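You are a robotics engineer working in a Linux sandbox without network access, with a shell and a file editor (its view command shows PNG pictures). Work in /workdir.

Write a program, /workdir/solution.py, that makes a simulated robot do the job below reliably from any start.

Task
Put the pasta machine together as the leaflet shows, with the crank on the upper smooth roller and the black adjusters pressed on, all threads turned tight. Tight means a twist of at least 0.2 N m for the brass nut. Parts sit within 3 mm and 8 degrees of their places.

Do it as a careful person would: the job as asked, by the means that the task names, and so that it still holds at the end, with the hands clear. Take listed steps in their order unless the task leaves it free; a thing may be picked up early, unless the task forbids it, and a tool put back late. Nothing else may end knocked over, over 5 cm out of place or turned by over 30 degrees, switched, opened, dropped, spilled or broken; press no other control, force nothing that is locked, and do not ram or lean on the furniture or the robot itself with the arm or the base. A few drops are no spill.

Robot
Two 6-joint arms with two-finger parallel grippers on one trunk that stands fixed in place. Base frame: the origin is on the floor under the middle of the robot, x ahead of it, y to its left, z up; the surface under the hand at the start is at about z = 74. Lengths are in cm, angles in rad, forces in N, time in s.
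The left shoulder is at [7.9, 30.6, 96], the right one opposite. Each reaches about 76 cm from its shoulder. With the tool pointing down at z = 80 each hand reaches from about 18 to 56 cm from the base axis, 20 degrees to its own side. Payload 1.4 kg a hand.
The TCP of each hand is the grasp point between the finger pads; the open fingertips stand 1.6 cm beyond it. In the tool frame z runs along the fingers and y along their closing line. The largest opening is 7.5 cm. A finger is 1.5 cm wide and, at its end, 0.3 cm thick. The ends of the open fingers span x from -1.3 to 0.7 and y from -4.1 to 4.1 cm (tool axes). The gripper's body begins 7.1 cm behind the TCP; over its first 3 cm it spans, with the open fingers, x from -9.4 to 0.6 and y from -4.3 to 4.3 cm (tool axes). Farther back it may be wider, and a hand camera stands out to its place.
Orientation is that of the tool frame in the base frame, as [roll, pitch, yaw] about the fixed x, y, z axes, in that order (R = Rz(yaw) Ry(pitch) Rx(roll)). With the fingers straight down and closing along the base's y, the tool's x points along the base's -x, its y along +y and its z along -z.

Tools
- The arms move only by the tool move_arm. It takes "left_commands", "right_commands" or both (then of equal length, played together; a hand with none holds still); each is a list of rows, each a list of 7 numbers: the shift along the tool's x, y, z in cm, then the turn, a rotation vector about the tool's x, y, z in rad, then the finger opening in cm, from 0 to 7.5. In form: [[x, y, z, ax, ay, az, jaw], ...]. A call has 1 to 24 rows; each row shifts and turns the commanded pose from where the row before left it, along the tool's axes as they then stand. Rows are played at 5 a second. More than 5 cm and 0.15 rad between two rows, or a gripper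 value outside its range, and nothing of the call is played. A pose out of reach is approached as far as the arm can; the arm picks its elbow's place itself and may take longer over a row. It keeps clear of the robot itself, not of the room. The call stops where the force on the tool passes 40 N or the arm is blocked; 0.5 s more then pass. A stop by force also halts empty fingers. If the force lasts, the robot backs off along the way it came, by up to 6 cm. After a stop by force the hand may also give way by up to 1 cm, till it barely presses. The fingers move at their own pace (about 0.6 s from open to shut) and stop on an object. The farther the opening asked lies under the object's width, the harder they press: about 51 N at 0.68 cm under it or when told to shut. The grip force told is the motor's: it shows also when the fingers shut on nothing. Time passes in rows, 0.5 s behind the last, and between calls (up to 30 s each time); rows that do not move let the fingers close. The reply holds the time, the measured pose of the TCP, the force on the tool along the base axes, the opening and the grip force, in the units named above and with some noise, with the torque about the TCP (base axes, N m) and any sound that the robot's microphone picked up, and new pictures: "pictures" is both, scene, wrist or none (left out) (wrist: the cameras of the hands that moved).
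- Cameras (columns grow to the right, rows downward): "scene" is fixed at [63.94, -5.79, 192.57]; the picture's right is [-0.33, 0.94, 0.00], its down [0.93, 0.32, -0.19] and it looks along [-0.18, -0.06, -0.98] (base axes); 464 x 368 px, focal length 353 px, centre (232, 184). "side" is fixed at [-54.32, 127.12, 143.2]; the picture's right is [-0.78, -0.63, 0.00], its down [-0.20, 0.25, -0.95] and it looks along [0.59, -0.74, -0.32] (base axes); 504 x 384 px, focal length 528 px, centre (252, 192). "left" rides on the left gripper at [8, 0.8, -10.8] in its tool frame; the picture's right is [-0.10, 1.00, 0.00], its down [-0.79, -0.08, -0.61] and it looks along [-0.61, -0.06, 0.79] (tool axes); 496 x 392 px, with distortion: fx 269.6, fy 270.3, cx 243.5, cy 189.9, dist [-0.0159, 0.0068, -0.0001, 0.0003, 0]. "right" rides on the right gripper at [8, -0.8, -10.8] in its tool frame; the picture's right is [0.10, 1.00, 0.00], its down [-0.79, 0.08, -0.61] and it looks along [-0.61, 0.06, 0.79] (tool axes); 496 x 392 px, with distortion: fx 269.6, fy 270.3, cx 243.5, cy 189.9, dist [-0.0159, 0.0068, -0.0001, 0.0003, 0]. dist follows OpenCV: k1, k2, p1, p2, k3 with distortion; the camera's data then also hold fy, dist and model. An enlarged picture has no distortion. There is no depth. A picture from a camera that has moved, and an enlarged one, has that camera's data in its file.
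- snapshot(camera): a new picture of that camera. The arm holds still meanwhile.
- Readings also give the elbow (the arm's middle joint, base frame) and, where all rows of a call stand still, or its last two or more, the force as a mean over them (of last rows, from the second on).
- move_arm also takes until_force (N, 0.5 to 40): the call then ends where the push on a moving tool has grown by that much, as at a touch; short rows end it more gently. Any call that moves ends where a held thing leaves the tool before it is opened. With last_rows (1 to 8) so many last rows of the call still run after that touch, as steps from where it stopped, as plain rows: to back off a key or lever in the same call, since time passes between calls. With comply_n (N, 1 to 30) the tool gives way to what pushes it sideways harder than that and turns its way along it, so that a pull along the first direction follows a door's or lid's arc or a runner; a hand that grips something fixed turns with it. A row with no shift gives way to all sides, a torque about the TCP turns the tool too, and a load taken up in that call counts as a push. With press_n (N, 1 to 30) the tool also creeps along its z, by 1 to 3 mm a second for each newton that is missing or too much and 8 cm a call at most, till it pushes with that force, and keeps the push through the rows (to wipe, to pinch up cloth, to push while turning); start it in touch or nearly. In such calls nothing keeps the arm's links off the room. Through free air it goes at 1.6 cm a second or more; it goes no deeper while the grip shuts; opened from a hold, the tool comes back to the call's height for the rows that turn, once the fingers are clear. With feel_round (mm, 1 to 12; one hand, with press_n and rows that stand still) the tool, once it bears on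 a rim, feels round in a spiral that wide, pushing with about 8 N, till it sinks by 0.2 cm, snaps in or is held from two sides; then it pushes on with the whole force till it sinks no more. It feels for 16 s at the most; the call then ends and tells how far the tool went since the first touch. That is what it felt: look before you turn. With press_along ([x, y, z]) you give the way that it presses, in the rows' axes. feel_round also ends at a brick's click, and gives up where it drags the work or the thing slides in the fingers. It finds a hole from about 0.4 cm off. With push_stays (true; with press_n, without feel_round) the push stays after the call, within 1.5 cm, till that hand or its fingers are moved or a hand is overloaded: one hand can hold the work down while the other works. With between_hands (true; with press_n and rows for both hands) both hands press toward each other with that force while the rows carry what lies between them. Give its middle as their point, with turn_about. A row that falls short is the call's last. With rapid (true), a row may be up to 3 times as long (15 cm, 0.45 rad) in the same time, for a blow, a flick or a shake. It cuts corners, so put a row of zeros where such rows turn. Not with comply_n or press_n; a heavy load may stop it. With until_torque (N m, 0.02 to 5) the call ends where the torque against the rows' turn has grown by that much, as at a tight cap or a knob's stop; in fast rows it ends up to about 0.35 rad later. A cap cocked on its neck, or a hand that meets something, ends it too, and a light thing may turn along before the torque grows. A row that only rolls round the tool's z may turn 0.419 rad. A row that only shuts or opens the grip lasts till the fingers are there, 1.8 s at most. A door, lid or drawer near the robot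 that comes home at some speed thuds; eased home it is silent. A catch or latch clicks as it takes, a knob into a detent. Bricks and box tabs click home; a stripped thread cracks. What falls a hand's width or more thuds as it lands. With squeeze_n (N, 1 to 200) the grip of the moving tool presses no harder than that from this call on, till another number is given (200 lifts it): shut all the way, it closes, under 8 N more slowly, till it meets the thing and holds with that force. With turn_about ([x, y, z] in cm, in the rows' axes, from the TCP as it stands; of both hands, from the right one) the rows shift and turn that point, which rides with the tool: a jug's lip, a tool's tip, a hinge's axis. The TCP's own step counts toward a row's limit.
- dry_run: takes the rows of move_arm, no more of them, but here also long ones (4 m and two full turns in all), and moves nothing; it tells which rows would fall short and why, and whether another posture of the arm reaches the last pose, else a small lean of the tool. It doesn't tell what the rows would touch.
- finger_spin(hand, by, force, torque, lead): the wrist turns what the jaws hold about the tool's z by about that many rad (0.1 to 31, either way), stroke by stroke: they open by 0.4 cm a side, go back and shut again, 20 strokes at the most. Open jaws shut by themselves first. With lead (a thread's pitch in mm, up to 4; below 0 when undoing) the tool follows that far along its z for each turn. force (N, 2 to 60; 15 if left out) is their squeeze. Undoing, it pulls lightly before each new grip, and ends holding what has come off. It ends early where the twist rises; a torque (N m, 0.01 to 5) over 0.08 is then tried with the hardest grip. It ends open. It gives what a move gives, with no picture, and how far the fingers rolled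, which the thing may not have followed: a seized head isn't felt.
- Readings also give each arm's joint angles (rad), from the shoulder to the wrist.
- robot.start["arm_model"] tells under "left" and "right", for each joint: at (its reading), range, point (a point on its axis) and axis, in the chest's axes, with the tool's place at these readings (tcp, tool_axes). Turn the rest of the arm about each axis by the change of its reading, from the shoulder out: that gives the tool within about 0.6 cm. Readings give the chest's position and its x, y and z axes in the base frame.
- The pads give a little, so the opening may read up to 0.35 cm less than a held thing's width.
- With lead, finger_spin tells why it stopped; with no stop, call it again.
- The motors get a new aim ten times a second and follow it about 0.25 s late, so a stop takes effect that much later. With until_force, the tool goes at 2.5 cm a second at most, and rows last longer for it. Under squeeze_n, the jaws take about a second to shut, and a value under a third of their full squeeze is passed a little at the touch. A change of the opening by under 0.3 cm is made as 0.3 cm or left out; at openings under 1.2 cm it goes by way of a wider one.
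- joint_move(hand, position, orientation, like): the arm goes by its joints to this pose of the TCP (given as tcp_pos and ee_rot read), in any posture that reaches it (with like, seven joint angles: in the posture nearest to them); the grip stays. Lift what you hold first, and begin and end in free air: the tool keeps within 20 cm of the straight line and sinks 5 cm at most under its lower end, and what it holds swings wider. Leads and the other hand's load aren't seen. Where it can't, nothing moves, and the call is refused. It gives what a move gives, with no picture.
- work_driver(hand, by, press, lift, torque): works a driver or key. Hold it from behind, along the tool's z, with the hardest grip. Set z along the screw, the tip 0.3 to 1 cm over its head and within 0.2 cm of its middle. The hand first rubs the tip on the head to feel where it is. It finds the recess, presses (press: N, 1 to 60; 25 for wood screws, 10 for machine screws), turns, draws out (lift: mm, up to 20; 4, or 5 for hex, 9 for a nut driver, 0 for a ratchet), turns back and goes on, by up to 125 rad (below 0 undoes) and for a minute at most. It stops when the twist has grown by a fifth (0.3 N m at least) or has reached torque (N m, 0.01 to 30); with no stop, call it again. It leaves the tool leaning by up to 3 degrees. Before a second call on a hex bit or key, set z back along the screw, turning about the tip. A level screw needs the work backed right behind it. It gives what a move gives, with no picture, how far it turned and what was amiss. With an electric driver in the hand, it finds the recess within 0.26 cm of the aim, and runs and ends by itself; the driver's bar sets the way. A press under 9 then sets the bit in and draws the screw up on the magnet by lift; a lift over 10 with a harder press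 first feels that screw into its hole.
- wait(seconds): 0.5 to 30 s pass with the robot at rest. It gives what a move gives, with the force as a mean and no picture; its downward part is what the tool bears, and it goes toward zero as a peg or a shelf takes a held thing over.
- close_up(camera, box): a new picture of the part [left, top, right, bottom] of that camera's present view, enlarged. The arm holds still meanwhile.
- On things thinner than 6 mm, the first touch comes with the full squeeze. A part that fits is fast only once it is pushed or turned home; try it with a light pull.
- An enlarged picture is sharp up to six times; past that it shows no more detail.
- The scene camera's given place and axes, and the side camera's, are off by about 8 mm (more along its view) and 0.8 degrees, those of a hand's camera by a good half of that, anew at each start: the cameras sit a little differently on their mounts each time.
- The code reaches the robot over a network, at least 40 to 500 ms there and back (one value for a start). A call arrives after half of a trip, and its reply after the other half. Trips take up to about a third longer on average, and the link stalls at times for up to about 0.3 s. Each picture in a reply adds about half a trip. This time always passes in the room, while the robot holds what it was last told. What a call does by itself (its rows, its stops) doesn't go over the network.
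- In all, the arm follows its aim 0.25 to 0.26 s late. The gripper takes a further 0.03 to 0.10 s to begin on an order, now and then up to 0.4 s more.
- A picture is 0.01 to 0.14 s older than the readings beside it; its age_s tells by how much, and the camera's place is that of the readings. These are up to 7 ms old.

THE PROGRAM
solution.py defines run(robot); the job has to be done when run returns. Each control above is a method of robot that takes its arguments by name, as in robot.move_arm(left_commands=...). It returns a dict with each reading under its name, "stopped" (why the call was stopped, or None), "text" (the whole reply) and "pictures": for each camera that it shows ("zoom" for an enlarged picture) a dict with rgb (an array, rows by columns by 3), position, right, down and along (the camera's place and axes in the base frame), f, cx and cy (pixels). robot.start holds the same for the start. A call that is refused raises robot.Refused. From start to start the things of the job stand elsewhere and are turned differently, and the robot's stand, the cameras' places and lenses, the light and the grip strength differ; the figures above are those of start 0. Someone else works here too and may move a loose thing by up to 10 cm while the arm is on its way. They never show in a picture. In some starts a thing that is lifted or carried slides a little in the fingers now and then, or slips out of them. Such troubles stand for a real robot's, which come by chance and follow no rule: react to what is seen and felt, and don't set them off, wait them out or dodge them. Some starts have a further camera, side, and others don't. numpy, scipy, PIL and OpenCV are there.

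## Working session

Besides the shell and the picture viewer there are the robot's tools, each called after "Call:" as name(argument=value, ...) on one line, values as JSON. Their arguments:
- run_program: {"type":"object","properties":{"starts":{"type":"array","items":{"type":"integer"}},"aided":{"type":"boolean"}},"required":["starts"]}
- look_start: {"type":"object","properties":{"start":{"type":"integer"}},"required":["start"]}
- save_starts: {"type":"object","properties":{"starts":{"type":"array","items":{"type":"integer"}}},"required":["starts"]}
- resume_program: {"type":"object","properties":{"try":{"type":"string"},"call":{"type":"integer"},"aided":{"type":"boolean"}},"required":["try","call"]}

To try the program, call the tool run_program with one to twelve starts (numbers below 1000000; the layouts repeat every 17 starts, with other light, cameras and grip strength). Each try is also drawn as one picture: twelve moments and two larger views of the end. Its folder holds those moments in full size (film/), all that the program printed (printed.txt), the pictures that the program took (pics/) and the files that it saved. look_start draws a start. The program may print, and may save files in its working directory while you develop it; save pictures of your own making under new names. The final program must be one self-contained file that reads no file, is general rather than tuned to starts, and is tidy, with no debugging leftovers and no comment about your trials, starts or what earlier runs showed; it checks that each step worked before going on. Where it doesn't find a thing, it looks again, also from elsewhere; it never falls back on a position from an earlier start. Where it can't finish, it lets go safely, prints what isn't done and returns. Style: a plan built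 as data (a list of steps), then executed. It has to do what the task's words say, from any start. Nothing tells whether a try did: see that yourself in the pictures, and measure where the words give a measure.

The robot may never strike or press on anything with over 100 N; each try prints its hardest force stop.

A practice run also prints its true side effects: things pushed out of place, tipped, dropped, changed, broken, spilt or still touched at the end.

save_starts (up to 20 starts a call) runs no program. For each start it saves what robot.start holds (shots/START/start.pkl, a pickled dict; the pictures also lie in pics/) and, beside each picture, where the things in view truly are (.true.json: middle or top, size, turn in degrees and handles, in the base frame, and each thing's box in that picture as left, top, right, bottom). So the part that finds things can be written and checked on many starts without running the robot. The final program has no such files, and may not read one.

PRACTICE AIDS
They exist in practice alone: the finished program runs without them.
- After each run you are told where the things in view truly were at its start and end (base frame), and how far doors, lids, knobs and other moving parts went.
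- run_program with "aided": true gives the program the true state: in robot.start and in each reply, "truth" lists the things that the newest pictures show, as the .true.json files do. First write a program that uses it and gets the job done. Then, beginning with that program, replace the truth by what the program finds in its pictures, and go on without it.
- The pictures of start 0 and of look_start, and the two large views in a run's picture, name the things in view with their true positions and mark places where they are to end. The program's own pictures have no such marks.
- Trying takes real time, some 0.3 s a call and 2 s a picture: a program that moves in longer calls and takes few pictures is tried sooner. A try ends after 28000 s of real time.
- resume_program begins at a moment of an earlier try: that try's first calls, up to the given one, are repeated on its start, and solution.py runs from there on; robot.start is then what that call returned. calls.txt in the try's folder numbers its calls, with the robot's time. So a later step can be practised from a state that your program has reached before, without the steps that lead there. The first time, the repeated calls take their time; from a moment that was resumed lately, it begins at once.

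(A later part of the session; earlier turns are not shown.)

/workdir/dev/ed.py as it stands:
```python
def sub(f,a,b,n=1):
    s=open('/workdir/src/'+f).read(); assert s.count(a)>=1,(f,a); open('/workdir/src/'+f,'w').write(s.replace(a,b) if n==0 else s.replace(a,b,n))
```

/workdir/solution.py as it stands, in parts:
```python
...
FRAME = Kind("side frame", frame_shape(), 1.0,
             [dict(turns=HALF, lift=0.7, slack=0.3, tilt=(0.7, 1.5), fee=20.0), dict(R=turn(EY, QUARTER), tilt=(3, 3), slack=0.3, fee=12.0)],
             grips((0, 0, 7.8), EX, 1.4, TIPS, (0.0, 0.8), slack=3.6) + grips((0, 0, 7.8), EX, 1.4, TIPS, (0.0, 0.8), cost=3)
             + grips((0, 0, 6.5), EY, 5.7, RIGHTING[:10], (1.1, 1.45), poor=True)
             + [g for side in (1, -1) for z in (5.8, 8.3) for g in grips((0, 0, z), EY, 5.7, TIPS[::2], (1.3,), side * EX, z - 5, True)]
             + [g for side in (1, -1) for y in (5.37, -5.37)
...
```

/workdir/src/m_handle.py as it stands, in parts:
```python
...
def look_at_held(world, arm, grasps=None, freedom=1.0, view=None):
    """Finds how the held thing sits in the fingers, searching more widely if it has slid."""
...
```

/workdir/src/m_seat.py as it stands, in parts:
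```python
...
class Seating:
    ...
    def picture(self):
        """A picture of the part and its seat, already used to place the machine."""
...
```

```bash
cd /workdir; cat src/m_seat.py
```

```text
# ---------------------------------------------------------------- seating a part in the machine

class Seat:
    """Where a part belongs in the machine's frame, and the straight way in.

    gates are the heights over the seat at which the part can catch (at the first also by ledge lower), rest is the
    height to which it sinks by itself, shy is an offset that keeps it off its neighbours till the last gate,
    push lists the forces that send it home, and rolls are the turns about the way in with which it is put on.
    A watched seat takes only such grips as let the hand's camera see the machine."""

    def __init__(self, name, kind, T, gates, out=EZ, ledge=0.0, rest=0.0, shy=(0, 0, 0), most_lean=math.pi, push=(), rolls=(0.0,), watched=True):
        self.name, self.kind, self.T, self.gates, self.out, self.ledge, self.watched = name, kind, T, gates, out, ledge, watched
        self.rest, self.shy, self.most_lean, self.push = rest, np.array(shy, float), most_lean, push
        self.entries = [T @ turn(out, roll) for roll in rolls]

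    def stations(self, world, thing, holder=None):
        way = world.machine[:3, :3] @ self.out * (self.gates[0] + HOVER)
        most_lean = self.most_lean + 8 * DEG * bool(holder)
        return [Station(world, thing, world.machine @ T, way, True, self.watched, most_lean, holder) for T in self.entries]


HOVER = 1.2
PROBES = [math.sqrt(max(0, k - 2)) * np.array([math.cos(2.4 * k), math.sin(2.4 * k)]) for k in range(32)]


def clear_machine(world):
    """Takes fallen parts off the machine; one that has not been seen since it fell is first looked for there."""
    for kind in world.unfound():
        if kind in world.fallen & world.unsought:
            search_closely(world, kind, everywhere=False)
    world.unsought.clear()
    for thing in in_the_way(world, world.machine, [t for t in world.loose() if t.fell and t.score > 0.6]):
        set_aside(world, thing)


def fetch(world, seat):
    """Gets a part for this seat into a hand that can seat it, regripping on the table if need be."""
    for arm in world.arms.values():
        if arm.held:
            look_at_held(world, arm)
            T = handiest(seat.stations(world, arm.held, arm), world.obstacles()) if arm.held.kind is seat.kind else None
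            if T is not None:
                return use(world, arm), T
            put_away(world, arm)
    is_found = lambda least: any(t.score > least for t in world.loose(seat.kind))
    if not is_found(0.6):
        look_over_table(world)
    if not is_found(0.6 if seat.kind in world.fallen or any(kind is seat.kind for kind, _ in world.refuted) else 0.0):
        search_closely(world, seat.kind)
    clear_machine(world)
    for _ in range(10):
        things, options = sorted(world.loose(seat.kind), key=lambda t: t.score < 0.6), []
        if not things:
            raise Trouble(f"no {seat.kind.name} is in sight")
        for thing in things:
            chain = plan_move(world, thing, seat.stations(world, thing))
            if chain:
                price = len(chain) + chain[0][0].best[chain[0][1]] / 8 + 3 * (thing.score < 0.6)
                options.append((price, len(options), thing, chain))
                if price < 2:
                    break
        if not options:
            make_room(world, things)
            continue
        _, _, thing, chain = min(options)
        start, column, station = chain[0]
        arm, T, grip = start.choice(column)
        if pick(world, use(world, arm), thing, T, grip):
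            if station.final:
                return arm, station.choice(column)[1]
            put_down(world, arm, station.choice(column)[1])
    raise Trouble(f"no grip works for the {seat.kind.name}")


class Seating:
    """A held part on its way into a seat."""

    def __init__(self, world, arm, seat, T):
        self.world, self.arm, self.seat, self.thing = world, arm, seat, arm.held
        wanted = inv(world.machine) @ T
        self.T = min((seat.kind.twin_nearest(entry, wanted) for entry in seat.entries), key=lambda entry: gap(entry, wanted)[1])
        self.hold, self.width = arm.hold, arm.width
        self.across = np.array([axis for axis in np.eye(3) if not axis @ seat.out])
        self.target, self.bias, self.tapped, self.highest = np.zeros(3), np.zeros(3), None, {}

    def tool(self, height, aside=(0, 0, 0), twist=0.0):
        """The tool's pose with the part at this height over its seat."""
        T = nudge(self.T, np.concatenate([height * self.seat.out + aside, twist * self.seat.out]))
        return self.world.machine @ T @ inv(self.arm.grasp)

    @property
    def place(self):
        """The offset of the part's tip from its seat, in the machine's axes."""
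        return (inv(self.world.machine) @ self.arm.tool @ self.arm.grasp)[:3, 3] - self.T[:3, 3]

    @property
    def height(self):
        return self.place @ self.seat.out

    @property
    def aside(self):
        return self.place - self.height * self.seat.out

    @property
    def tilt(self):
        return rotvec(inv(self.world.machine) @ self.arm.tool @ self.arm.grasp @ inv(self.T))

    def picture(self):
        """A picture of the part and its seat, already used to place the machine."""
        world, arm = self.world, self.arm
        around = apply(world.machine, self.T[:3, 3] + np.array([(x, y, z) for x in (-4, 4) for y in (-6, 6) for z in (-3, 2)]))
        view = world.close_up(arm, np.vstack([apply(arm.tool @ arm.grasp, arm.held.shape.corners), around]), 1.0)
        if not world.sight_machine(arm, view):
            seen = world.shows_machine(arm, arm.tool[None])[0] and look_at_machine(world, arm) or look_at_machine(world, None)
            if self.seat.watched and not seen:
                raise Trouble("the machine is not where it was")
            view.T = arm.camera
        return view

    def fit_part(self, view, offset, along, sideways):
        """Fits the part near this offset from its seat, with given doubts along its way in and across it."""
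        world, arm = self.world, self.arm
        T = arm.tool @ arm.grasp
        T = pose(apply(world.machine, self.T[:3, 3] + offset), T[:3, :3])
        cov = spread(np.where(self.seat.out, along, sideways), 1.5, world.machine)
        return world.sight_held(arm, view, [T], cov, T[:3, 3])

    def look_in_touch(self, gate):
        """A part that rests on a gate is at a known height; seen from above, that tells its distance from the camera."""
        view, ray = self.picture(), self.sight
        slope = ray @ self.seat.out
        body = self.fit_part(view, self.place, 0.15, 0.15)
        if abs(slope) > 0.3:
            resting = self.fit_part(view, self.place + ray * (gate - self.height) / slope, 0.05 + 0.01 * self.seat.kind.shape.radius, 0.2)
            body = resting if resting.support > body.support - 0.05 else body
        if body.support > 0.45:
            self.arm.hold = inv(view.T) @ body.T
        trace("  in touch", self.place, self.tilt / DEG)

    def move(self, heights, aside, twist=0.0, step=0.6, **options):
        path, start = [], self.arm.tool
        for height in np.atleast_1d(heights):
            path += self.arm.line(self.tool(height, aside, twist), step, start)
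            start = self.tool(height, aside, twist)
        done = self.arm.follow(path, **{"free": False, **options})
        check_hold(self.world, self.arm)
        trace("  move", np.array(heights), aside, "%.1f" % (twist / DEG), "->", self.place, self.tilt / DEG, self.arm.reply[self.arm.hand + "_wrist_force"])
        return done

    def approach(self):
        travel(self.world, self.arm, self.tool(self.seat.gates[0] + HOVER, self.seat.shy), rest=2)
        check_hold(self.world, self.arm)
        look_at_held(self.world, self.arm, freedom=0.5, view=self.picture())
        tools = np.array([self.tool(self.seat.rest), self.tool(self.seat.gates[0])])
        room = clearance(self.world, self.arm, tools, self.arm.width, self.world.obstacles())
        trace("approach room", room, self.arm.kin.margin(tools), self.place, self.tilt / DEG)
        if room.min() < -0.25 or self.arm.kin.margin(tools).min() < -0.01:
            raise Trouble(f"{self.seat.name} has shifted too far in the fingers")
        if np.linalg.norm(self.aside - self.seat.shy) > 0.6 or np.linalg.norm(self.tilt) > 5 * DEG:
            self.move(self.seat.gates[0] + HOVER, self.seat.shy, free=True, rest=2)
            look_at_held(self.world, self.arm, freedom=0.5, view=self.picture())
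        self.hold, self.arm.heard = self.arm.hold, ""

    @property
    def is_beside(self):
        return np.linalg.norm(self.aside / {GUARD: 1.5, FRAME: (0.9, 2.0, 1.0)}.get(self.seat.kind, 0.8)) > 1

    def foot(self, gate):
        """The lowest height at which the part can catch on a gate."""
        return gate - self.seat.ledge * (gate == self.seat.gates[0])

    def is_past(self, gate):
        floor = max(g for g in (*self.seat.gates, self.seat.rest) if g < gate)
        return self.height < self.foot(gate) - min(0.55 * (gate - floor), 0.7) and not self.is_beside

    @property
    def sight(self):
        """The camera's line of sight to the part, in the machine's axes."""
        return unit(self.T[:3, 3] + self.place - apply(inv(self.world.machine), self.arm.camera[:3, 3]))

    def probe(self, count):
        """A place on a spiral round the believed one, drawn out along the camera's line of sight."""
        sight, spot = self.across @ self.sight, PROBES[count] * (0.075 if self.seat.kind.shape.radius > 3 else 0.06)
        return (spot + 0.6 * sight * (spot @ sight)) @ self.across

    def feel_gate(self, gate):
        """Sets the part down off the middle of a gate, so that its height is known well enough to tell a shallow drop."""
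        wanted = 0.65 * unit(np.cross(self.seat.out, self.sight))
        for _ in range(3):
            self.move(gate + 0.9, wanted - self.bias, free=True, rest=2)
            self.move([gate + 0.3, gate - 1.0], wanted - self.bias, step=0.45)
            self.bias += 0.65 * (self.aside - wanted)
            if np.linalg.norm(self.aside - wanted) < 0.3:
                self.look_in_touch(gate)
                break
        self.move(gate + 1.0, self.aside)
        self.move(gate + 1.0, -self.bias, free=True)

    def tap(self, gate, count):
        """Sets the part down lightly on a gate, each time at another place round the believed one."""
        first = gate == self.seat.gates[0]
        on_rod = not first and self.seat.kind is BAR
        twist = PROBES[count][0] / 90 if on_rod else PROBES[-count][1] / 300 * (count > 4 and self.seat.ledge > 0)
        if first and self.tapped == gate:
            self.bias = np.clip(self.bias + 0.65 * (self.aside - self.target), -1.0, 1.0)
        self.target, self.tapped = self.probe(count), gate
        aside, depth = self.target - self.bias * first, 1.4 + 0.12 * min(count, 12) * on_rod - 0.35 * (self.seat.kind is GUARD)
        if self.is_beside:
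            self.move(self.seat.gates[0] + 1.0, self.aside)
        if count:
            self.move(max(gate + (1.0 if first else 0.75), self.height + 0.5), aside, twist, free=first)
        self.sink_to(gate + 0.7, self.seat.shy)
        if first or not self.is_beside:
            self.move([gate + 0.3, self.foot(gate) - depth][int(self.height < gate + 0.3):], aside, twist, 0.45)
            self.press_on(gate, twist)

    def press_on(self, gate, twist):
        """A part that has sunk lower than it rests on a gate, and meets no force, is held up only by its sideways strain."""
        if not (self.is_past(gate) or self.is_beside):
            self.highest[gate] = max(self.highest[gate], self.height)
            force = self.world.machine[:3, :3] @ self.seat.out @ self.arm.reply[self.arm.hand + "_wrist_force"]
            if force < 2.5 and self.height < self.highest[gate] - (gate - self.foot(gate)) - 0.15:
                self.move(self.height - 1.5, self.aside, twist, 0.45)

    def find_rails(self, gate):
        """Sets a frame down on its rod with one twist after another till it drops, or else leaves it at the one that took it deepest."""
        def set_down(twist):
            self.move(max(gate + 0.75, self.height + 0.6), np.zeros(3), twist)
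            self.move([gate + 0.3, gate - 1.7], np.zeros(3), twist, 0.45)
            return self.height

        heights = {}
        for twist in np.array([0, 1.3, -1.3, 2.6, -2.6]) * DEG:
            if set_down(twist) < max(gate + 0.05, min(heights.values(), default=gate)) - 0.4:
                return
            heights[twist] = self.height
        set_down(min(heights, key=heights.get))

    def sink_to(self, height, aside):
        """Lowers the part along its guides; where it sticks, it is eased back and pushed from another side."""
        stalls = 0
        while self.height > height + 0.6 and not self.is_beside:
            before = self.height
            if stalls == 6:
                raise Trouble(f"{self.seat.name} jams")
            if stalls:
                self.move([before + 0.5, before - 2.5][stalls == 1:], self.aside / 2 + 2 * self.probe(stalls + 1), step=0.5)
            else:
                self.move(max(height, before - 3.5), aside, step=0.9)
            stalls = stalls + 1 if self.height > before - 0.25 else 0

    def insert(self):
        """Takes the part home, or else back out."""
        try:
            self.feed()
        except Trouble:
            if self.arm.held:
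                self.withdraw()
            raise

    def feed(self):
        taps, self.tapped = dict.fromkeys(self.seat.gates, 0), None
        self.highest = {gate: gate for gate in taps}
        if self.seat.gates[0] - self.seat.rest < 0.8:
            self.feel_gate(self.seat.gates[0])
        while not self.is_past(self.seat.gates[-1]):
            gate = next(gate for gate in taps if not self.is_past(gate))
            if taps[gate] == len(PROBES):
                raise Trouble(f"{self.seat.name} does not go in")
            if self.seat.kind is FRAME and gate == self.seat.gates[-1] and taps[gate] and self.height < gate + 1.3:
                return self.find_rails(gate)
            self.tap(gate, taps[gate])
            if not self.is_past(gate) and self.seat.kind is GUARD and taps[gate] % 3 == 2:
                self.move(self.height + 0.8, self.seat.shy)
                look_at_held(self.world, self.arm, view=self.picture())
            elif not self.is_past(gate) and (taps[gate] < 3 or taps[gate] % 3 == 0):
                nearest = min((gate, self.foot(gate)), key=lambda height: abs(height - self.height))
                self.look_in_touch(nearest if abs(nearest - self.height) < 0.45 else self.height)
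            taps[gate] += 1
        self.sink_to(self.seat.rest + 0.3, self.aside / 2)
        self.arm.load = 0.0
        self.move(self.seat.rest - 1.2, self.aside / 2, step=0.45)
        point, way = self.arm.grasp[:3, 3], -self.world.machine[:3, :3] @ self.seat.out
        self.thing.snapped = press(self.arm, self.tool(self.height - 0.2, self.aside / 2), way, point, self.seat.push)

    def withdraw(self):
        self.arm.relax()
        self.arm.load = self.seat.kind.weight
        self.move(max(self.height, self.seat.gates[0] + 2 * HOVER), self.aside, step=0.9)

    def release(self):
        self.thing.seat = self.seat.kind.twin_nearest(self.seat.T, self.T)
        self.world.filled[self.seat] = self.thing
        if self.thing not in self.world.things:
            self.world.things.append(self.thing)
        let_go(self.arm, self.width + RELEASE + 0.1)

    def take_again(self, height):
        """Grips the part anew where it has caught on its way in."""
        world, arm, thing = self.world, self.arm, self.thing
        arm.hold, thing.seat = self.hold, moved(thing.seat, height * self.seat.out)
        travel(world, arm, self.tool(height) @ shift(z=-STAND_OFF), self.width + RELEASE + 0.1, rest=2)
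        confirm_machine(world, arm)
        arm.reach(self.tool(height), 0.2, tries=2)
        close_fingers(arm, self.width)
        arm.held, thing.seat = world.filled.pop(self.seat), None
        check_hold(world, arm)
        look_at_held(world, arm, freedom=0.5, view=self.picture())


def measure(world, arm, thing, out=EZ, heights=(0.0,)):
    """How far a hand's camera shows a part out of its seat, and how well the picture bears that out."""
    poses = [world.machine @ moved(thing.seat, height * out) for height in heights]
    view = world.close_up(arm, apply(poses[0], thing.shape.corners), 4.0)
    rows = world.calibration.hand_rows(arm.hand, arm.kin, arm.q, arm.torque, view.T)
    camera = Unknown(view.T, world.calibration.expect(rows) + spread(0.1, 0.2))
    others = [Body(shape, P) for shape, P in world.built([thing])] + world.riders(arm, camera)
    fit([(view, camera)], others + [Body(thing.shape, poses[0], matched=False)], (16, 12, 8, 5, 3, 2))
    cov = spread(np.where(out, 0.3, 0.04), np.where(out * (thing.kind is CRANK), 5.0, 1.0), world.machine)
    body = None
    for T in poses:
        if body is None or body.support < 0.7:
            other = locate(view, thing.shape, T, cov, T[:3, 3], [(b.shape, b.T) for b in others])
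            body = other if body is None or other.support > body.support + 0.05 else body
    offset = (inv(world.machine) @ body.T - thing.seat)[:3, 3]
    trace("measure", thing.kind.name, "support %.2f seen %d" % (body.support, body.seen), offset, world.machine[:3, :3].T @ body.where.offset[3:] / DEG)
    snap("measure", view, others + [body])
    return offset @ out, body.support


def height_in(world, arm, seat, heights, first_look=0):
    """How far the part stands out of its seat, seen from here or else from other sides; a narrow miss takes a second look."""
    thing, glimpses = world.filled[seat], 0
    for looks in range(first_look, first_look + 4):
        if looks:
            look_from_elsewhere(world, arm, apply(world.machine @ thing.seat, thing.shape.outline), [thing])
            confirm_machine(world, arm)
        height, support = measure(world, arm, thing, seat.out, heights)
        glimpses += support > 0.5
        is_narrow = not looks and 0.25 <= height - seat.rest < 0.45
        if support > (0.64 if seat.kind.sure > 0.6 else 0.5) and not is_narrow or glimpses == 3:
            thing.proven = height < seat.rest + 0.25
            return height
    world.forget(thing)
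    raise Trouble(f"{seat.name} is not in its place")


def is_reversed(world, arm, bar):
    """Whether a seated bar has its pin at the wrong end; it is looked at from the side while that is in doubt."""
    lead = bar.pin[0] - bar.pin[1]
    for _ in range(4):
        if abs(lead) > 0.45:
            break
        look_from_elsewhere(world, arm, apply(world.machine @ bar.seat, bar.shape.outline), [bar])
        view = world.close_up(arm, apply(world.machine @ bar.seat, bar.shape.corners), 3.0)
        if world.sight_machine(arm, view) and abs(unit(view.T[:3, 3] - apply(world.machine, bar.seat[:3, 3])) @ world.machine[:3, 1]) < 0.85:
            evidence = pin_evidence(view, world.machine @ bar.seat, world.built([bar]) + [(hand_shape(arm.width), arm.tool)])
            lead += evidence[0] - evidence[1]
            trace("pin at seat", evidence, lead)
    return lead < -0.1


def install(world, seat):
    """Fetches a part, puts it into its seat and looks whether it is home."""
    heights = (seat.rest, *seat.gates[-2:])
    is_home = lambda height: height < seat.rest + 0.25 or seat.kind in (NUT, ADJUSTER, CRANK)
    if seat in world.filled:
        if not is_home(height_in(world, use(world, nearest_arm(world, seat)), seat, heights, first_look=1)):
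            raise Trouble(f"{seat.name} is stuck on its way in")
        return
    arm, T = fetch(world, seat)
    seating = Seating(world, arm, seat, T)
    for attempt in range(3):
        try:
            if not attempt:
                seating.approach()
            seating.insert()
        except Slipped:
            print(f"{seat.name} has left the fingers")
            if np.linalg.norm(seating.aside) > 3:
                raise
        seating.release()
        height = height_in(world, arm, seat, heights)
        if is_home(height) and not (seat.kind is BAR and is_reversed(world, arm, seating.thing)):
            return
        seating.take_again(height)
        if is_home(height):
            seating.withdraw()
            arm.hold, arm.held.pin = arm.hold @ FLIPS[1], np.zeros(4)
            raise Trouble(f"{seat.name} is the wrong way round")
    seating.withdraw()
    raise Trouble(f"{seat.name} does not go home")


def nearest_arm(world, seat):
    return min(world.arms.values(), key=lambda arm: np.linalg.norm(arm.tool[:3, 3] - apply(world.machine, seat.T[:3, 3])))


ENDS = (("guard", -ROD), ("crank", ROD))
SEATS = ([Seat(f"the side frame at the {end} end", FRAME, shift(x, 0, 1.2), (12.0, 0.62), watched=False) for end, x in ENDS[::-1]]
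         + [Seat(f"the {tier} {kind.name}", kind, shift(0, y, z), (11.95 - z,), ledge=0.55)
            for tier, z in (("lower", 5.5), ("upper", 8.1)) for kind, y in ((SMOOTH, 3.5), (RIBBED, -3.5))]
         + [Seat(f"the {side} slide block at the {end} end", BLOCK, shift(x, y, 8.6), (2.1, 1.1))
            for side, y in (("rear", 3.5), ("front", -3.5)) for end, x in ENDS]
         + [Seat(f"the top bar at the {end} end", BAR, shift(x, 0, 10.8), (2.4, 0.6)) for end, x in ENDS]
         + [Seat(f"the brass nut at the {end} end", NUT, shift(x, 0, 11.95), (1.25,), rest=0.67, most_lean=2 * DEG) for end, x in ENDS]
         + [Seat("the gear guard", GUARD, shift(-11.3, 0, 1.2), (10.8, 0.62), shy=(-0.3, 0, 0))]
         + [Seat(f"the adjuster at the {end} end", ADJUSTER, shift(x, 3.5, 12.0), (1.0,), most_lean=2 * DEG, push=(5, 10, 15, 20, 24))
            for end, x in ENDS]
         + [Seat("the crank", CRANK, shift(9.1, 3.5, 8.1), (2.1,), out=EX, push=(4,), rolls=(QUARTER, -QUARTER))])
```

```bash
cd /workdir; cat src/m_handle.py
```

```text
# ---------------------------------------------------------------- picking up and putting down

def look_at_held(world, arm, grasps=None, freedom=1.0, view=None):
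    """Finds how the held thing sits in the fingers, searching more widely if it has slid."""
    view = view or world.close_up(arm, apply(arm.tool @ arm.grasp, arm.held.shape.corners), 1.5)
    poses, fits = [arm.tool @ grasp for grasp in grasps or [arm.grasp]], []
    for scale in (freedom, 3.0):
        cov = spread(scale * np.array([0.25, 0.1, 0.25]), scale * np.array([2.0, 4.0, 2.0]), arm.tool)
        fits.append(world.sight_held(arm, view, poses, cov, arm.tool[:3, 3]))
        if fits[0].support > 0.62:
            break
    best = fits[-1] if fits[-1].support > fits[0].support + 0.06 else fits[0]
    if best.support > 0.35:
        arm.hold = inv(view.T) @ best.T
    return best.support


def refute(world, thing):
    world.forget(thing)
    world.refuted += [(thing.kind, thing.sighted_at), (thing.kind, thing.centre)]


def examine(world, thing):
    """Places a loose thing anew by a look from above, or else strikes it out."""
    thing.examined, arm = True, arm_beside(world, thing.centre)
    look_from_elsewhere(world, arm, apply(thing.T, thing.shape.outline), [thing])
    if not world.sight_thing(arm, thing):
        refute(world, thing)
        raise Trouble(f"the {thing.kind.name} is not where it was")


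def arm_beside(world, point):
    """The arm on whose side a point lies, with the other one out of its way."""
    return use(world, min(world.arms.values(), key=lambda arm: np.linalg.norm(arm.kin.root - point)))


def search_closely(world, kind, everywhere=True):
    """Looks for a missing part with the hands' cameras: in and round the machine, where one fell, and then all over the table."""
    patch = np.array([(x, y, 1.0) for x in np.linspace(-7, 7, 6) for y in np.linspace(-7, 7, 6)])
    places = [apply(world.machine, (x, 0, 1.2)) for x in (0, 0, -13, 13)] + world.drops.get(kind, [])[-1:]
    for place in places + [(x, y, world.level) for y in (-40, -20, 0, 20, 40, -57, 57) for x in (38, 58) if everywhere]:
        points = patch + place
        if world.on_table(points.mean(0)):
            arm = arm_beside(world, points.mean(0))
            look_from_elsewhere(world, arm, points[world.obstacles().distance(points) > 0.3])
            if world.scan(arm, kind, points.mean(0)):
                return


def close_fingers(arm, width):
    """Shuts the fingers on a thing of about this width; step by step, so that a bad bite does not flick it away."""
    if width > 1.2:
        jaws = [jaw for jaw in width + np.array([0.95, 0.6, 0.25, -0.1, -0.45]) if jaw < arm.jaw - 0.3]
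        arm.jaw = float(jaws[-1])
        arm.play([[0, 0, 0, 0, 0, 0, float(jaw)] for jaw in jaws])
        while arm.jaw > 0.7 and arm.width < arm.jaw + 0.15:
            arm.grip(arm.jaw - 0.35)
    arm.grip(0.0)


def take_hold(world, arm, thing, T, grip):
    """Closes the fingers on a loose thing; gives their offset from the grip, or None if another grip is due.

    A grip that comes to nothing stays on the list of letdowns, which makes it dearer from then on."""
    kind, planned = thing.kind, T @ grip.T
    world.letdowns.append((arm, planned))
    try:
        travel(world, arm, planned @ shift(z=-STAND_OFF), grip.width + grip.slack, rest=2)
    except NoWay:
        return None
    if not world.sight_thing(arm, thing):
        examine(world, thing)
        return None
    T = kind.levelled(kind.twin_nearest(thing.T, T))
    tool = T @ grip.T
    distance, angle = gap(tool, planned)
    room = clearance(world, arm, world.raised(kind.shape, T) @ grip.T, grip.width + grip.slack, world.obstacles([thing]))[0]
    trace("pick", arm.hand, kind.name, "off %.2f %.1f room %.2f margin %.2f" % (distance, angle / DEG, room, arm.kin.margin(tool)[0]))
    if distance > 1.5 or angle > 12 * DEG:
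        world.letdowns.pop()
        return None
    if arm.kin.margin(tool)[0] < 0 or room < -0.1:
        return None
    if arm.reach(tool @ shift(z=-2.2), 0.25) > 0.8:
        return None
    if arm.reach(tool, 0.2, tries=2) > 0.45 and arm.reach(tool, 0.4, tries=4) > 0.55:
        trace("POOR: pick miss", arm.miss(tool))
        arm.glide(tool @ shift(z=-STAND_OFF), 1.2, free=False)
        return None
    slip = inv(arm.tool) @ tool
    trace("closing", slip[:3, 3])
    close_fingers(arm, grip.width)
    if arm.width < max(0.25, 0.6 * grip.width - 0.2) or arm.width > grip.width + 1.2:
        let_go(arm, grip.width + grip.slack + 0.5)
        raise Trouble(f"the fingers missed the {kind.name}")
    world.letdowns.pop()
    return pose(slip[:3, 3] * (1, 0, 1), rot(rotvec(slip) * EY))


def pick(world, arm, thing, T, grip):
    """Lifts a loose thing; gives False, with the hand empty, if another grip is due."""
    slip = take_hold(world, arm, thing, T, grip)
    if slip is None:
        return False
    kind, tool, grasps = thing.kind, arm.tool, [slip @ inv(grip.settled), slip @ inv(grip.T)]
    arm.held, arm.hold, arm.load, arm.gripped = thing, inv(arm.mount) @ grasps[0], kind.weight, grip
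    arm.glide(moved(arm.tool, (0, 0, 2.8)), 0.9, rest=2)
    check_hold(world, arm)
    support = look_at_held(world, arm, grasps[:1 + grip.poor])
    if support < 0.76 and kind.shape.radius < 2.5 and is_turned_over(world, arm, support):
        trace("POOR: TURNED OVER")
        thing.T = tool @ arm.grasp
        put_away(world, arm)
    return bool(arm.held)


def is_turned_over(world, arm, support):
    """Whether a small part fits the picture of the fingers much better with another side up."""
    hold, centre = arm.hold, pose(arm.held.shape.centre)
    grasps = [arm.grasp @ centre @ turn(axis, k * QUARTER) @ inv(centre) for axis in (EX, EY) for k in (1, 2, 3)]
    if look_at_held(world, arm, grasps) < support + 0.1:
        arm.hold = hold
    return arm.hold is not hold


class Slipped(Trouble):
    """A part has left the fingers."""


def lose(world, arm):
    """Notes that the held thing has fallen; gives its name."""
    thing, arm.held, arm.load = arm.held, None, 0.0
    trace("LOST", thing.kind.name, apply(arm.tool @ arm.grasp, thing.shape.centre))
    world.forget(thing)
    world.fallen.add(thing.kind)
    world.drops.setdefault(thing.kind, []).append((*arm.tool[:2, 3], world.level))
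    return thing.kind.name


def check_hold(world, arm):
    if arm.held and arm.width < 0.25:
        raise Slipped(f"the {lose(world, arm)} slipped out of the fingers")


def let_go(arm, opening, way=None):
    """Takes the strain off the arm, opens the fingers and draws them away, straight back unless a way is given."""
    arm.relax()
    arm.held, arm.load = None, 0.0
    arm.grip(opening)
    arm.glide(moved(arm.tool, -STAND_OFF * arm.tool[:3, 2] if way is None else way), 1.2, free=False)


def put_down(world, arm, T):
    """Stands the held thing on the table, at T or a twin of it."""
    thing = arm.held
    tools = T @ thing.kind.twins @ inv(arm.grasp)
    room = np.minimum(arm.kin.margin(tools), 0.3) - 0.1 * np.arccos(-tools[:, 2, 2].clip(-1, 1))
    tool = thing.kind.twin_nearest(T, T) @ inv(arm.grasp) if arm.kin.margin(T @ inv(arm.grasp))[0] > 0.02 else tools[room.argmax()]
    travel(world, arm, moved(tool, (0, 0, 2.5)))
    check_hold(world, arm)
    look_at_held(world, arm, freedom=0.5)
    tool = thing.kind.twin_nearest(T, tool @ arm.grasp) @ inv(arm.grasp)
    arm.glide(moved(tool, (0, 0, 0.5)), 1.0)
    arm.load = 0.0
    arm.glide(moved(tool, (0, 0, -0.45)), 0.35, free=False, rest=2)
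    landed = arm.tool @ arm.grasp
    trace("put", thing.kind.name, landed[:3, 3] - T[:3, 3])
    thing.T, thing.cov = moved(landed, (0, 0, world.level - apply(landed, thing.shape.corners)[:, 2].min())), spread((0.2, 0.2, 0.1), 2)
    thing.fell, thing.score = False, 1.0
    let_go(arm, arm.width + max(1.0, arm.gripped.slack))


def put_away(world, arm):
    """Stands the held thing on any free spot, or else back where it was taken from."""
    for spared in (world.reserved(), ()):
        T = handiest(free_spots(world, arm.held, spared, holder=arm), world.obstacles())
        if T is not None:
            try:
                return put_down(world, use(world, arm), T)
            except NoWay:
                continue
    put_down(world, arm, arm.held.T)


def use(world, arm):
    """Gets the other arm out of the way."""
    park(world, arm.partner)
    return arm


def set_aside(world, thing, spared=()):
    """Moves a loose part to a free spot within easy reach, after any that are in the way."""
    thing.shifts += 1
    for _ in range(6):
        chain = plan_move(world, thing, None, spared)
        if chain is None:
            make_room(world, [thing])
            continue
        start, column, spot = chain[0]
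        arm, T, grip = start.choice(column)
        if pick(world, use(world, arm), thing, T, grip):
            return put_down(world, arm, spot.choice(column)[1])
    raise Trouble(f"no grip works for the {thing.kind.name}")


def tug(world, thing):
    """Drags a part that lies too far off to be lifted toward the robot; tells whether there is a way to try that."""
    station, solids = Station(world, thing, thing.T, (0, 0, 0.5), grips=thing.kind.tugs), world.obstacles([thing])
    if not station.is_open(solids):
        return False
    arm, T, grip = station.choice((station.best + station.prices).argmin())
    floor, inward = Floor(world, world.placed([thing])), unit((arm.kin.root - thing.centre) * (1, 1, 0))

    def is_free(way):
        poses = np.array([moved(T, share * way + 0.4 * EZ) for share in (0.3, 0.6, 1)])
        room = min(floor.room(apply(P, thing.shape.outline)).min() for P in poses)
        return room > 0.7 and arm.kin.margin(poses @ grip.T).min() > 0 and clearance(world, arm, poses @ grip.T, grip.width, solids).min() > 0.2

    ways = sorted((length * rot(EZ * a * DEG) @ inward for length in (3, 5, 7, 9) for a in range(-60, 61, 20)), key=lambda way: -way @ inward)
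    way = next(filter(is_free, ways), None)
    trace("tug", thing.kind.name, thing.centre, way, station.least_cost(solids), (T @ grip.T)[:3].round(2).tolist())
    if way is not None and take_hold(world, use(world, arm), thing, T, grip) is not None:
        start = arm.tool
        arm.glide(moved(start, way + 0.4 * EZ), 0.5, free=False, force=2.0 * unit(way), rest=2)
        thing.T, thing.cov = moved(thing.T, (arm.tool - start)[:3, 3] * (1, 1, 0)), spread((0.8, 0.8, 0.1), (1, 1, 8))
        trace("tugged", thing.centre, arm.width)
        let_go(arm, grip.width + grip.slack)
        examine(world, thing)
    return way is not None


def make_room(world, things):
    """Takes away a part that keeps the hands from one of these, or drags one nearer; a doubtful one is first looked at from close by."""
    for thing in things:
        if not thing.examined and (thing.fell or thing.score < 0.75):
            return examine(world, thing)
        blocker = blocker_of(world, thing)
        if blocker:
            return set_aside(world, blocker, [thing.centre + [(x, y, 0) for x in (-16, 8) for y in (-12, 12)]])
    if any(tug(world, thing) for thing in things if thing.kind.tugs and thing.score > 0.6):
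        return
    for thing in [t for t in things if t.score < 0.7]:
        refute(world, thing)
    raise Trouble(f"no hand can get at the {things[0].kind.name}")
```

```bash
cd /workdir; cat src/o_run.py; cat dev/final.py
```

```text
# ---------------------------------------------------------------- the plan

class Step:
    def __init__(self, goal, action, seat=None):
        self.goal, self.action, self.seat = goal, action, seat

    def take(self, world):
        self.action(world, *([self.seat] if self.seat else []))


def make_plan():
    fastenings = {NUT: ("tighten", tighten), ADJUSTER: ("press home", press_home), CRANK: ("settle", settle_crank)}
    plan = [Step("find the parts", look_over_table),
            Step("learn the errors of the arms", learn_arms),
            Step("bring the base within reach", bring_base_near),
            Step("gather the far parts", gather)]
    for seat in SEATS:
        plan.append(Step(f"fit {seat.name}", install, seat))
        if seat.kind in fastenings:
            verb, action = fastenings[seat.kind]
            plan.append(Step(f"{verb} {seat.name}", action, seat))
    return plan + [Step("draw the hands back", draw_back)]


def draw_back(world):
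    for arm in world.arms.values():
        park(world, arm)


def way_out(world, arm, opening):
    """The step that best takes the open fingers out of a tight place: straight back, or else upward."""
    back = -arm.tool[:3, 2]
    ways = [STAND_OFF * unit(back + rise * EZ) for rise in (0, 1, 20)]
    rooms = [clearance(world, arm, [moved(arm.tool, share * way) for share in (0.3, 0.6, 1)], opening, world.obstacles()) for way in ways]
    return ways[np.argmax(np.minimum(rooms, 0.5).sum(1) + (0.3, 0, 0))]


def get_clear(world):
    """Takes the strain off the arms, and empty fingers away from whatever they touch."""
    reply = world.robot.wait(seconds=0.5)
    for arm in world.arms.values():
        arm.note(reply)
        if arm.held and arm.width < 0.25:
            lose(world, arm)
        room = clearance(world, arm, arm.tool, arm.width, world.obstacles())[0]
        if not arm.held and room < 0.5:
            opening = max(arm.jaw, arm.width + RELEASE)
            let_go(arm, opening, way_out(world, arm, opening))
        elif arm.adrift and room < 2:
            arm.glide(moved(arm.tool, (0, 0, 3)), 0.9, free=False)


def give_up(world, left):
    """Puts down what the hands hold, draws them back and says what is not done."""
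    try:
        get_clear(world)
        for arm in world.arms.values():
            if arm.held:
                put_away(world, arm)
        draw_back(world)
    except Exception as trouble:
        print(f"while letting go: {trouble}")
    print("not done: " + "; ".join(step.goal for step in left))


def recover(world, step, setbacks):
    """Gets ready for another try: at first with a held part still in hand, later from fresh looks at table and machine."""
    get_clear(world)
    holders = [arm for arm in world.arms.values() if arm.held]
    if not holders or setbacks > 1 or step.action is not install:
        for arm in holders:
            put_away(world, arm)
        look_over_table(world)
    if setbacks > 1:
        for hand in HANDS:
            world.calibration.unsettle(hand)
        learn_arms(world, 2)


MOST_SETBACKS = 8


def run(robot):
    carry_out(World(robot), make_plan())


def carry_out(world, plan):
    """Takes the first open step until none is left. A step is open again once its part has come out of its seat."""
    setbacks, upset = dict.fromkeys(plan, 0), False
    while left := [step for step in plan if step.goal not in world.achieved or step.seat not in (None, *world.filled)]:
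        step = left[0]
        world.achieved -= {later.goal for later in left}
        if setbacks[step] == MOST_SETBACKS:
            return give_up(world, left)
        try:
            if upset:
                recover(world, step, setbacks[step])
                upset = False
                continue
            trace("STEP", step.goal)
            step.take(world)
            world.achieved.add(step.goal)
            checkpoint(world, len(world.achieved))
        except Exception as trouble:
            print(f"{step.goal}: {trouble}")
            trace("TROUBLE", trouble, "" if isinstance(trouble, Trouble) else traceback.format_exc())
            setbacks[step] += 1
            upset = True
    print("the pasta machine is put together")
"""Builds the clean program: the sources without their tracing statements."""
import ast, glob, re, sys
src=''.join(open(f).read().rstrip('\n')+'\n\n\n' for f in sorted(glob.glob('/workdir/src/*.py'))).rstrip('\n')+'\n'
DEBUG={'trace','record','snap','checkpoint','record_view'}
lines=src.split('\n'); drop=set()
def is_debug(n): return isinstance(n,ast.Expr) and isinstance(n.value,ast.Call) and getattr(n.value.func,'id',None) in DEBUG
for n in ast.walk(ast.parse(src)):
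    for field in ('body','orelse'):
        b=getattr(n,field,None)
        if isinstance(b,list) and b:
            for s in b:
                if is_debug(s): drop|=set(range(s.lineno-1,s.end_lineno))
            if all(is_debug(s) for s in b):
                if isinstance(n,ast.If) and field=='body' and not n.orelse: drop|=set(range(n.lineno-1,n.end_lineno))
                else: print('EMPTY BODY at',n.lineno,lines[n.lineno-1])
out='\n'.join(l for k,l in enumerate(lines) if k not in drop and l not in ('import time','import traceback'))
tree=ast.parse(out)
for w in DEBUG|{'traceback','time'}:
    for n in ast.walk(tree):
        if isinstance(n,ast.Name) and n.id==w: print('LEFT',w,n.lineno,out.split('\n')[n.lineno-1])
loads={n.id for n in ast.walk(tree) if isinstance(n,ast.Name) and isinstance(n.ctx,ast.Load)}|{n.attr for n in ast.walk(tree) if isinstance(n,ast.Attribute) and isinstance(n.ctx,ast.Load)}
for n in ast.walk(tree):
    if isinstance(n,(ast.FunctionDef,ast.ClassDef)) and n.name not in loads and not n.name.startswith('__') and n.name!='run': print('UNUSED def',n.name)
    if isinstance(n,ast.Attribute) and isinstance(n.ctx,ast.Store) and n.attr not in loads: print('UNUSED attr',n.attr,n.lineno)
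    if isinstance(n,ast.FunctionDef):
        L={m.id for m in ast.walk(n) if isinstance(m,ast.Name) and isinstance(m.ctx,ast.Load)}
        for m in ast.walk(n):
            if isinstance(m,ast.Name) and isinstance(m.ctx,ast.Store) and m.id not in L and m.id!='_': print('UNUSED local',n.name,m.id)
        for a in n.args.args:
            if a.arg not in L and a.arg!='self': print('UNUSED arg',n.name,a.arg)
    if isinstance(n,(ast.Import,ast.ImportFrom)):
        for a in n.names:
            if (a.asname or a.name) not in loads: print('UNUSED import',a.name)
for n in tree.body:
    if isinstance(n,ast.Assign):
        for m in ast.walk(n):
            if isinstance(m,ast.Name) and isinstance(m.ctx,ast.Store) and m.id not in loads and m.id!='_': print('UNUSED global',m.id)
open(sys.argv[1] if len(sys.argv)>1 else '/workdir/solution.py','w').write(out)
print(out.count('\n'),'lines; longest',max(map(len,out.split('\n'))))
```

```bash
cd /workdir/dev && python3 - <<'E'
from ed import sub
sub('m_handle.py','def look_at_held(world, arm, grasps=None, freedom=1.0, view=None):','def look_at_held(world, arm, grasps=None, freedom=1.0, view=None, enough=0.62):')
sub('m_handle.py','        if fits[0].support > 0.62:\n            break\n    best = fits[-1]','        if fits[0].support > enough:\n            break\n    best = fits[-1]')
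sub('m_seat.py','''        view, ray = self.picture(), self.sight
        slope = ray @ self.seat.out
        body''','''        view = self.picture()
        if self.seat.kind is FRAME:
            look_at_held(self.world, self.arm, freedom=0.4, view=view, enough=0.78)
        ray = self.sight
        slope = ray @ self.seat.out
        body''')
E
cd /workdir; cat /tmp/x.py; grep -n "def sight_held" -A32 src/j_world.py; python3 dev/build.py dev/trace.py /tmp/x.py; grep -c . solution.py
```

```text
def main(robot):
    carry_out(World(robot),make_plan()[:6])
363:    def sight_held(self, arm, view, poses, cov, pivot):
364-        """Fits the held thing into its hand's picture, starting from likely poses; gives the best fit."""
365-        shape = arm.held.shape
366-        part = view.crop(apply(poses[0], shape.centre), 1.6 * shape.radius + 1.5, 45.0)
367-        others = [(hand_shape(arm.width), arm.tool)] + self.built()
368-        best = max((locate(part, shape, T, cov, pivot, others) for T in poses), key=lambda body: body.support)
369-        trace("held", arm.held.kind.name, "support %.2f seen %d" % (best.support, best.seen), arm.tool[:3, :3].T @ best.where.offset[:3], arm.tool[:3, :3].T @ best.where.offset[3:] / DEG, "width", arm.width)
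370-        snap("held", part, [best] + [Body(s, T, matched=False) for s, T in others])
371-        return best
372-
373-
374-LANDMARKS = (BASE.shape, FRAME.shape, BAR.shape)
375-
376-
377-def leaflet_at(outline):
378-    """The leaflet as a board that leans back from the near edge of its outline on the table's plane."""
379-    sides = [(a, b) for a, b in zip(outline, np.roll(outline, -1, 0)) if abs(b[1] - a[1]) > 2 * abs(b[0] - a[0])]
380-    weigh = lambda side: abs(side[1][1] - side[0][1]) * (max(side[0][0], side[1][0]) < outline[:, 0].min() + 10)
381-    a, b = sorted(max(sides, key=weigh), key=lambda p: p[1]) if sides else (outline[0], outline[0] + EY)
382-    T = pose(a, rot(EZ * math.atan2(a[0] - b[0], b[1] - a[1])))
383-    local = apply(inv(T), outline)
384-    near = local[local[:, 0] < 2.5]
385-    board = Shape().block((0, 6), (near[:, 1].min() - 1, near[:, 1].max() + 1), (-3, 32)).finish()
386-    return board, T @ shift(local[:, 0].min() - 0.3) @ turn(EY, 20 * DEG)
3105
```

Call:
run_program(starts=[137,148,151], aided=true)

```text
start 137: the program ran to its end; ended at 427 s after 238 calls; force stops 0; side effects: none; picture: runs/074_start137/film.png
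truly, at the start (base frame, cm): machine base middle [59.0, 14.0, 80.6], turned -81.0 degrees; smooth roller middle [39.7, 46.3, 76.6], turned -103.0 degrees; ribbed roller middle [46.1, 44.9, 76.6], turned -103.0 degrees; smooth roller middle [59.0, 50.1, 75.5], turned 36.0 degrees; ribbed roller middle [33.4, 47.7, 76.6], turned -103.0 degrees; slide block middle [44.7, 12.1, 75.0], turned -59.0 degrees; slide block middle [40.6, 20.9, 75.0], turned -87.0 degrees; side frame middle [54.7, -14.0, 79.9], turned -90.0 degrees; top bar middle [34.2, -12.9, 76.3], turned -110.0 degrees; slide block middle [30.7, 14.4, 75.0], turned 76.0 degrees; slide block middle [45.5, -6.3, 75.0], turned 95.0 degrees; side frame middle [54.7, -21.0, 79.9], turned -90.0 degrees; top bar middle [65.7, -6.5, 75.1], turned -80.0 degrees; gear guard middle [65.7, 33.8, 79.4], turned -101.0 degrees; crank handle middle [41.7, 3.8, 75.0], turned -78.0 degrees; brass nut middle [61.6, -28.5, 74.9], turned -106.0 degrees
truly, at the end (base frame, cm): machine base middle [42.0, 5.0, 80.6], turned -99.0 degrees; smooth roller middle [39.7, 46.3, 76.6], turned -103.0 degrees; ribbed roller middle [46.1, 44.9, 76.6], turned -103.0 degrees; smooth roller middle [59.0, 50.1, 75.5], turned 36.0 degrees; ribbed roller middle [33.4, 47.7, 76.6], turned -103.0 degrees; slide block middle [38.5, 29.6, 75.0], turned -151.0 degrees; slide block middle [44.4, 29.6, 75.0], turned -150.0 degrees; side frame middle [43.0, 11.4, 80.3], turned -99.0 degrees; top bar middle [34.2, -12.9, 76.3], turned -110.0 degrees; slide block middle [30.7, 14.4, 75.0], turned 76.0 degrees; slide block middle [42.9, -27.2, 75.0], turned 29.0 degrees; side frame middle [40.3, -5.0, 80.3], turned -99.0 degrees; top bar middle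 [65.7, -6.5, 75.1], turned -80.0 degrees; gear guard middle [65.7, 33.8, 79.4], turned -101.0 degrees; crank handle middle [42.3, -37.6, 75.0], turned -151.0 degrees; brass nut middle [61.6, -28.5, 74.9], turned -106.0 degrees
the pasta machine is put together

start 148: the program ran to its end; ended at 1507 s after 740 calls; force stops 0; side effects: none; picture: runs/074_start148/film.png
truly, at the start (base frame, cm): machine base middle [62.1, 6.4, 80.6], turned 72.0 degrees; smooth roller middle [46.5, 42.7, 76.6], turned -85.0 degrees; ribbed roller middle [53.0, 43.3, 76.6], turned -85.0 degrees; smooth roller middle [59.4, 43.8, 76.6], turned -85.0 degrees; ribbed roller middle [40.0, 42.2, 76.6], turned -85.0 degrees; slide block middle [34.4, 40.8, 75.0], turned 123.0 degrees; slide block middle [39.6, -0.9, 75.0], turned 174.0 degrees; side frame middle [58.4, -14.6, 79.9], turned -81.0 degrees; top bar middle [62.5, -16.9, 75.9], turned 98.0 degrees; slide block middle [34.6, 45.7, 75.0], turned 154.0 degrees; slide block middle [55.6, 23.7, 75.0], turned -176.0 degrees; side frame middle [59.5, -21.5, 79.9], turned -81.0 degrees; top bar middle [40.0, -15.9, 76.3], turned -61.0 degrees; gear guard middle [73.7, 34.7, 79.4], turned -73.0 degrees; crank handle middle [40.5, 8.1, 75.0], turned -122.0 degrees; brass nut middle [47.2, 21.7, 74.9], turned 149.0 degrees
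truly, at the end (base frame, cm): machine base middle [37.5, 6.2, 80.6], turned 86.0 degrees; smooth roller middle [46.5, 42.7, 76.6], turned -85.0 degrees; ribbed roller middle [53.0, 43.3, 76.6], turned -85.0 degrees; smooth roller middle [59.4, 43.8, 76.6], turned -85.0 degrees; ribbed roller middle [40.0, 42.2, 76.6], turned -85.0 degrees; slide block middle [34.4, 40.8, 75.0], turned 123.0 degrees; slide block middle [45.5, -37.6, 75.0], turned 61.0 degrees; side frame middle [58.4, -14.6, 79.9], turned -81.0 degrees; top bar middle [62.5, -16.9, 75.9], turned 98.0 degrees; slide block middle [34.6, 45.7, 75.0], turned 154.0 degrees; slide block middle [55.6, 23.7, 75.0], turned -176.0 degrees; side frame middle [59.5, -21.5, 79.9], turned -81.0 degrees; top bar middle [40.0, -15.9, 76.3], turned -61.0 degrees; gear guard middle [73.7, 34.7, 79.4], turned -73.0 degrees; crank handle middle [56.1, -30.8, 75.0], turned -173.0 degrees; brass nut middle [48.3, -23.9, 74.9], turned 140.0 degrees
bring the base within reach: the crank slipped out of the fingers
gather the far parts: no hand can get at the top bar
gather the far parts: the fingers missed the top bar
gather the far parts: the fingers missed the top bar
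gather the far parts: the fingers missed the top bar
gather the far parts: no hand can get at the top bar
gather the far parts: the fingers missed the top bar
gather the far parts: no hand can get at the top bar
gather the far parts: the fingers missed the top bar
not done: gather the far parts; fit the side frame at the crank end; fit the side frame at the guard end

start 151: the program ran to its end; ended at 489 s after 272 calls; force stops 0; side effects: none; picture: runs/074_start151/film.png
truly, at the start (base frame, cm): machine base middle [49.9, 2.4, 80.6], turned -91.0 degrees; smooth roller middle [47.2, 34.4, 76.6], turned -100.0 degrees; ribbed roller middle [53.6, 33.3, 76.6], turned -100.0 degrees; smooth roller middle [70.6, 27.7, 75.4], turned 6.0 degrees; ribbed roller middle [40.8, 35.5, 76.6], turned -100.0 degrees; slide block middle [63.7, 15.1, 75.0], turned 156.0 degrees; slide block middle [50.4, 17.8, 75.0], turned 21.0 degrees; side frame middle [54.7, -24.0, 79.9], turned -90.0 degrees; top bar middle [28.9, -20.2, 75.1], turned -177.0 degrees; slide block middle [66.6, 10.1, 75.0], turned 177.0 degrees; slide block middle [60.8, 9.8, 75.0], turned 13.0 degrees; side frame middle [54.7, -31.0, 79.9], turned -90.0 degrees; top bar middle [38.4, -31.7, 76.3], turned 95.0 degrees; gear guard middle [64.5, -1.1, 79.4], turned 140.0 degrees; crank handle middle [33.7, -7.0, 75.0], turned -94.0 degrees; brass nut middle [52.6, -14.8, 74.9], turned -46.0 degrees
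truly, at the end (base frame, cm): machine base middle [40.6, 1.6, 80.6], turned -92.0 degrees; smooth roller middle [47.2, 34.4, 76.6], turned -100.0 degrees; ribbed roller middle [53.6, 33.3, 76.6], turned -100.0 degrees; smooth roller middle [70.6, 27.7, 75.4], turned 6.0 degrees; ribbed roller middle [40.8, 35.5, 76.6], turned -100.0 degrees; slide block middle [63.7, 15.1, 75.0], turned 156.0 degrees; slide block middle [50.4, 17.8, 75.0], turned 21.0 degrees; side frame middle [40.8, 8.2, 80.3], turned -92.0 degrees; top bar middle [28.9, -20.2, 75.1], turned -177.0 degrees; slide block middle [66.6, 10.1, 75.0], turned 177.0 degrees; slide block middle [60.8, 9.8, 75.0], turned 13.0 degrees; side frame middle [40.3, -8.5, 80.3], turned -92.0 degrees; top bar middle [38.4, -31.7, 76.3], turned 95.0 degrees; gear guard middle [64.5, -1.1, 79.4], turned 140.0 degrees; crank handle middle [40.4, -48.0, 75.0], turned 59.0 degrees; brass nut middle [52.6, -14.8, 74.9], turned -46.0 degrees
bring the base within reach: the crank slipped out of the fingers
bring the base within reach: the crank is not where it was
the pasta machine is put together
```

```bash
cd /workdir; grep -nE "TROUBLE|LOST|POOR|STEP" runs/074_start148/log.txt | head -40; ls runs/074_start148
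```

```text
1:c0 p0 t0 STEP find the parts
42:c47 p39 t49 STEP learn the errors of the arms
57:c76 p51 t144 STEP bring the base within reach
66:c87 p53 t173 LOST crank [ 59.3  -35.71  77.67]
67:c87 p53 t173 TROUBLE the crank slipped out of the fingers 
107:c136 p92 t234 STEP bring the base within reach
183:c267 p147 t531 STEP gather the far parts
203:c277 p152 t567 TROUBLE no hand can get at the top bar 
243:c323 p191 t626 STEP gather the far parts
253:c335 p193 t679 TROUBLE the fingers missed the top bar 
300:c394 p236 t789 STEP gather the far parts
303:c402 p237 t808 TROUBLE the fingers missed the top bar 
347:c461 p280 t916 STEP gather the far parts
353:c470 p281 t939 TROUBLE the fingers missed the top bar 
398:c528 p324 t1056 STEP gather the far parts
410:c535 p327 t1083 TROUBLE no hand can get at the top bar 
457:c593 p370 t1196 STEP gather the far parts
479:c610 p375 t1244 TROUBLE the fingers missed the top bar 
523:c668 p418 t1359 STEP gather the far parts
532:c672 p420 t1372 TROUBLE no hand can get at the top bar 
577:c729 p463 t1479 STEP gather the far parts
583:c738 p464 t1501 TROUBLE the fingers missed the top bar 
calls.txt
film
film.png
log.txt
ov
pics
printed.txt
rec.pkl
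solution.py
state_190.pkl
state_267.pkl
state_47.pkl
state_76.pkl
view_106.pkl
view_121.pkl
view_136.pkl
view_17.pkl
view_224.pkl
view_239.pkl
view_254.pkl
view_293.pkl
view_308.pkl
view_32.pkl
view_323.pkl
view_353.pkl
view_368.pkl
view_383.pkl
view_418.pkl
view_433.pkl
view_448.pkl
view_47.pkl
view_487.pkl
view_502.pkl
view_517.pkl
view_552.pkl
view_567.pkl
view_582.pkl
view_627.pkl
view_642.pkl
view_657.pkl
view_688.pkl
view_703.pkl
view_718.pkl
```

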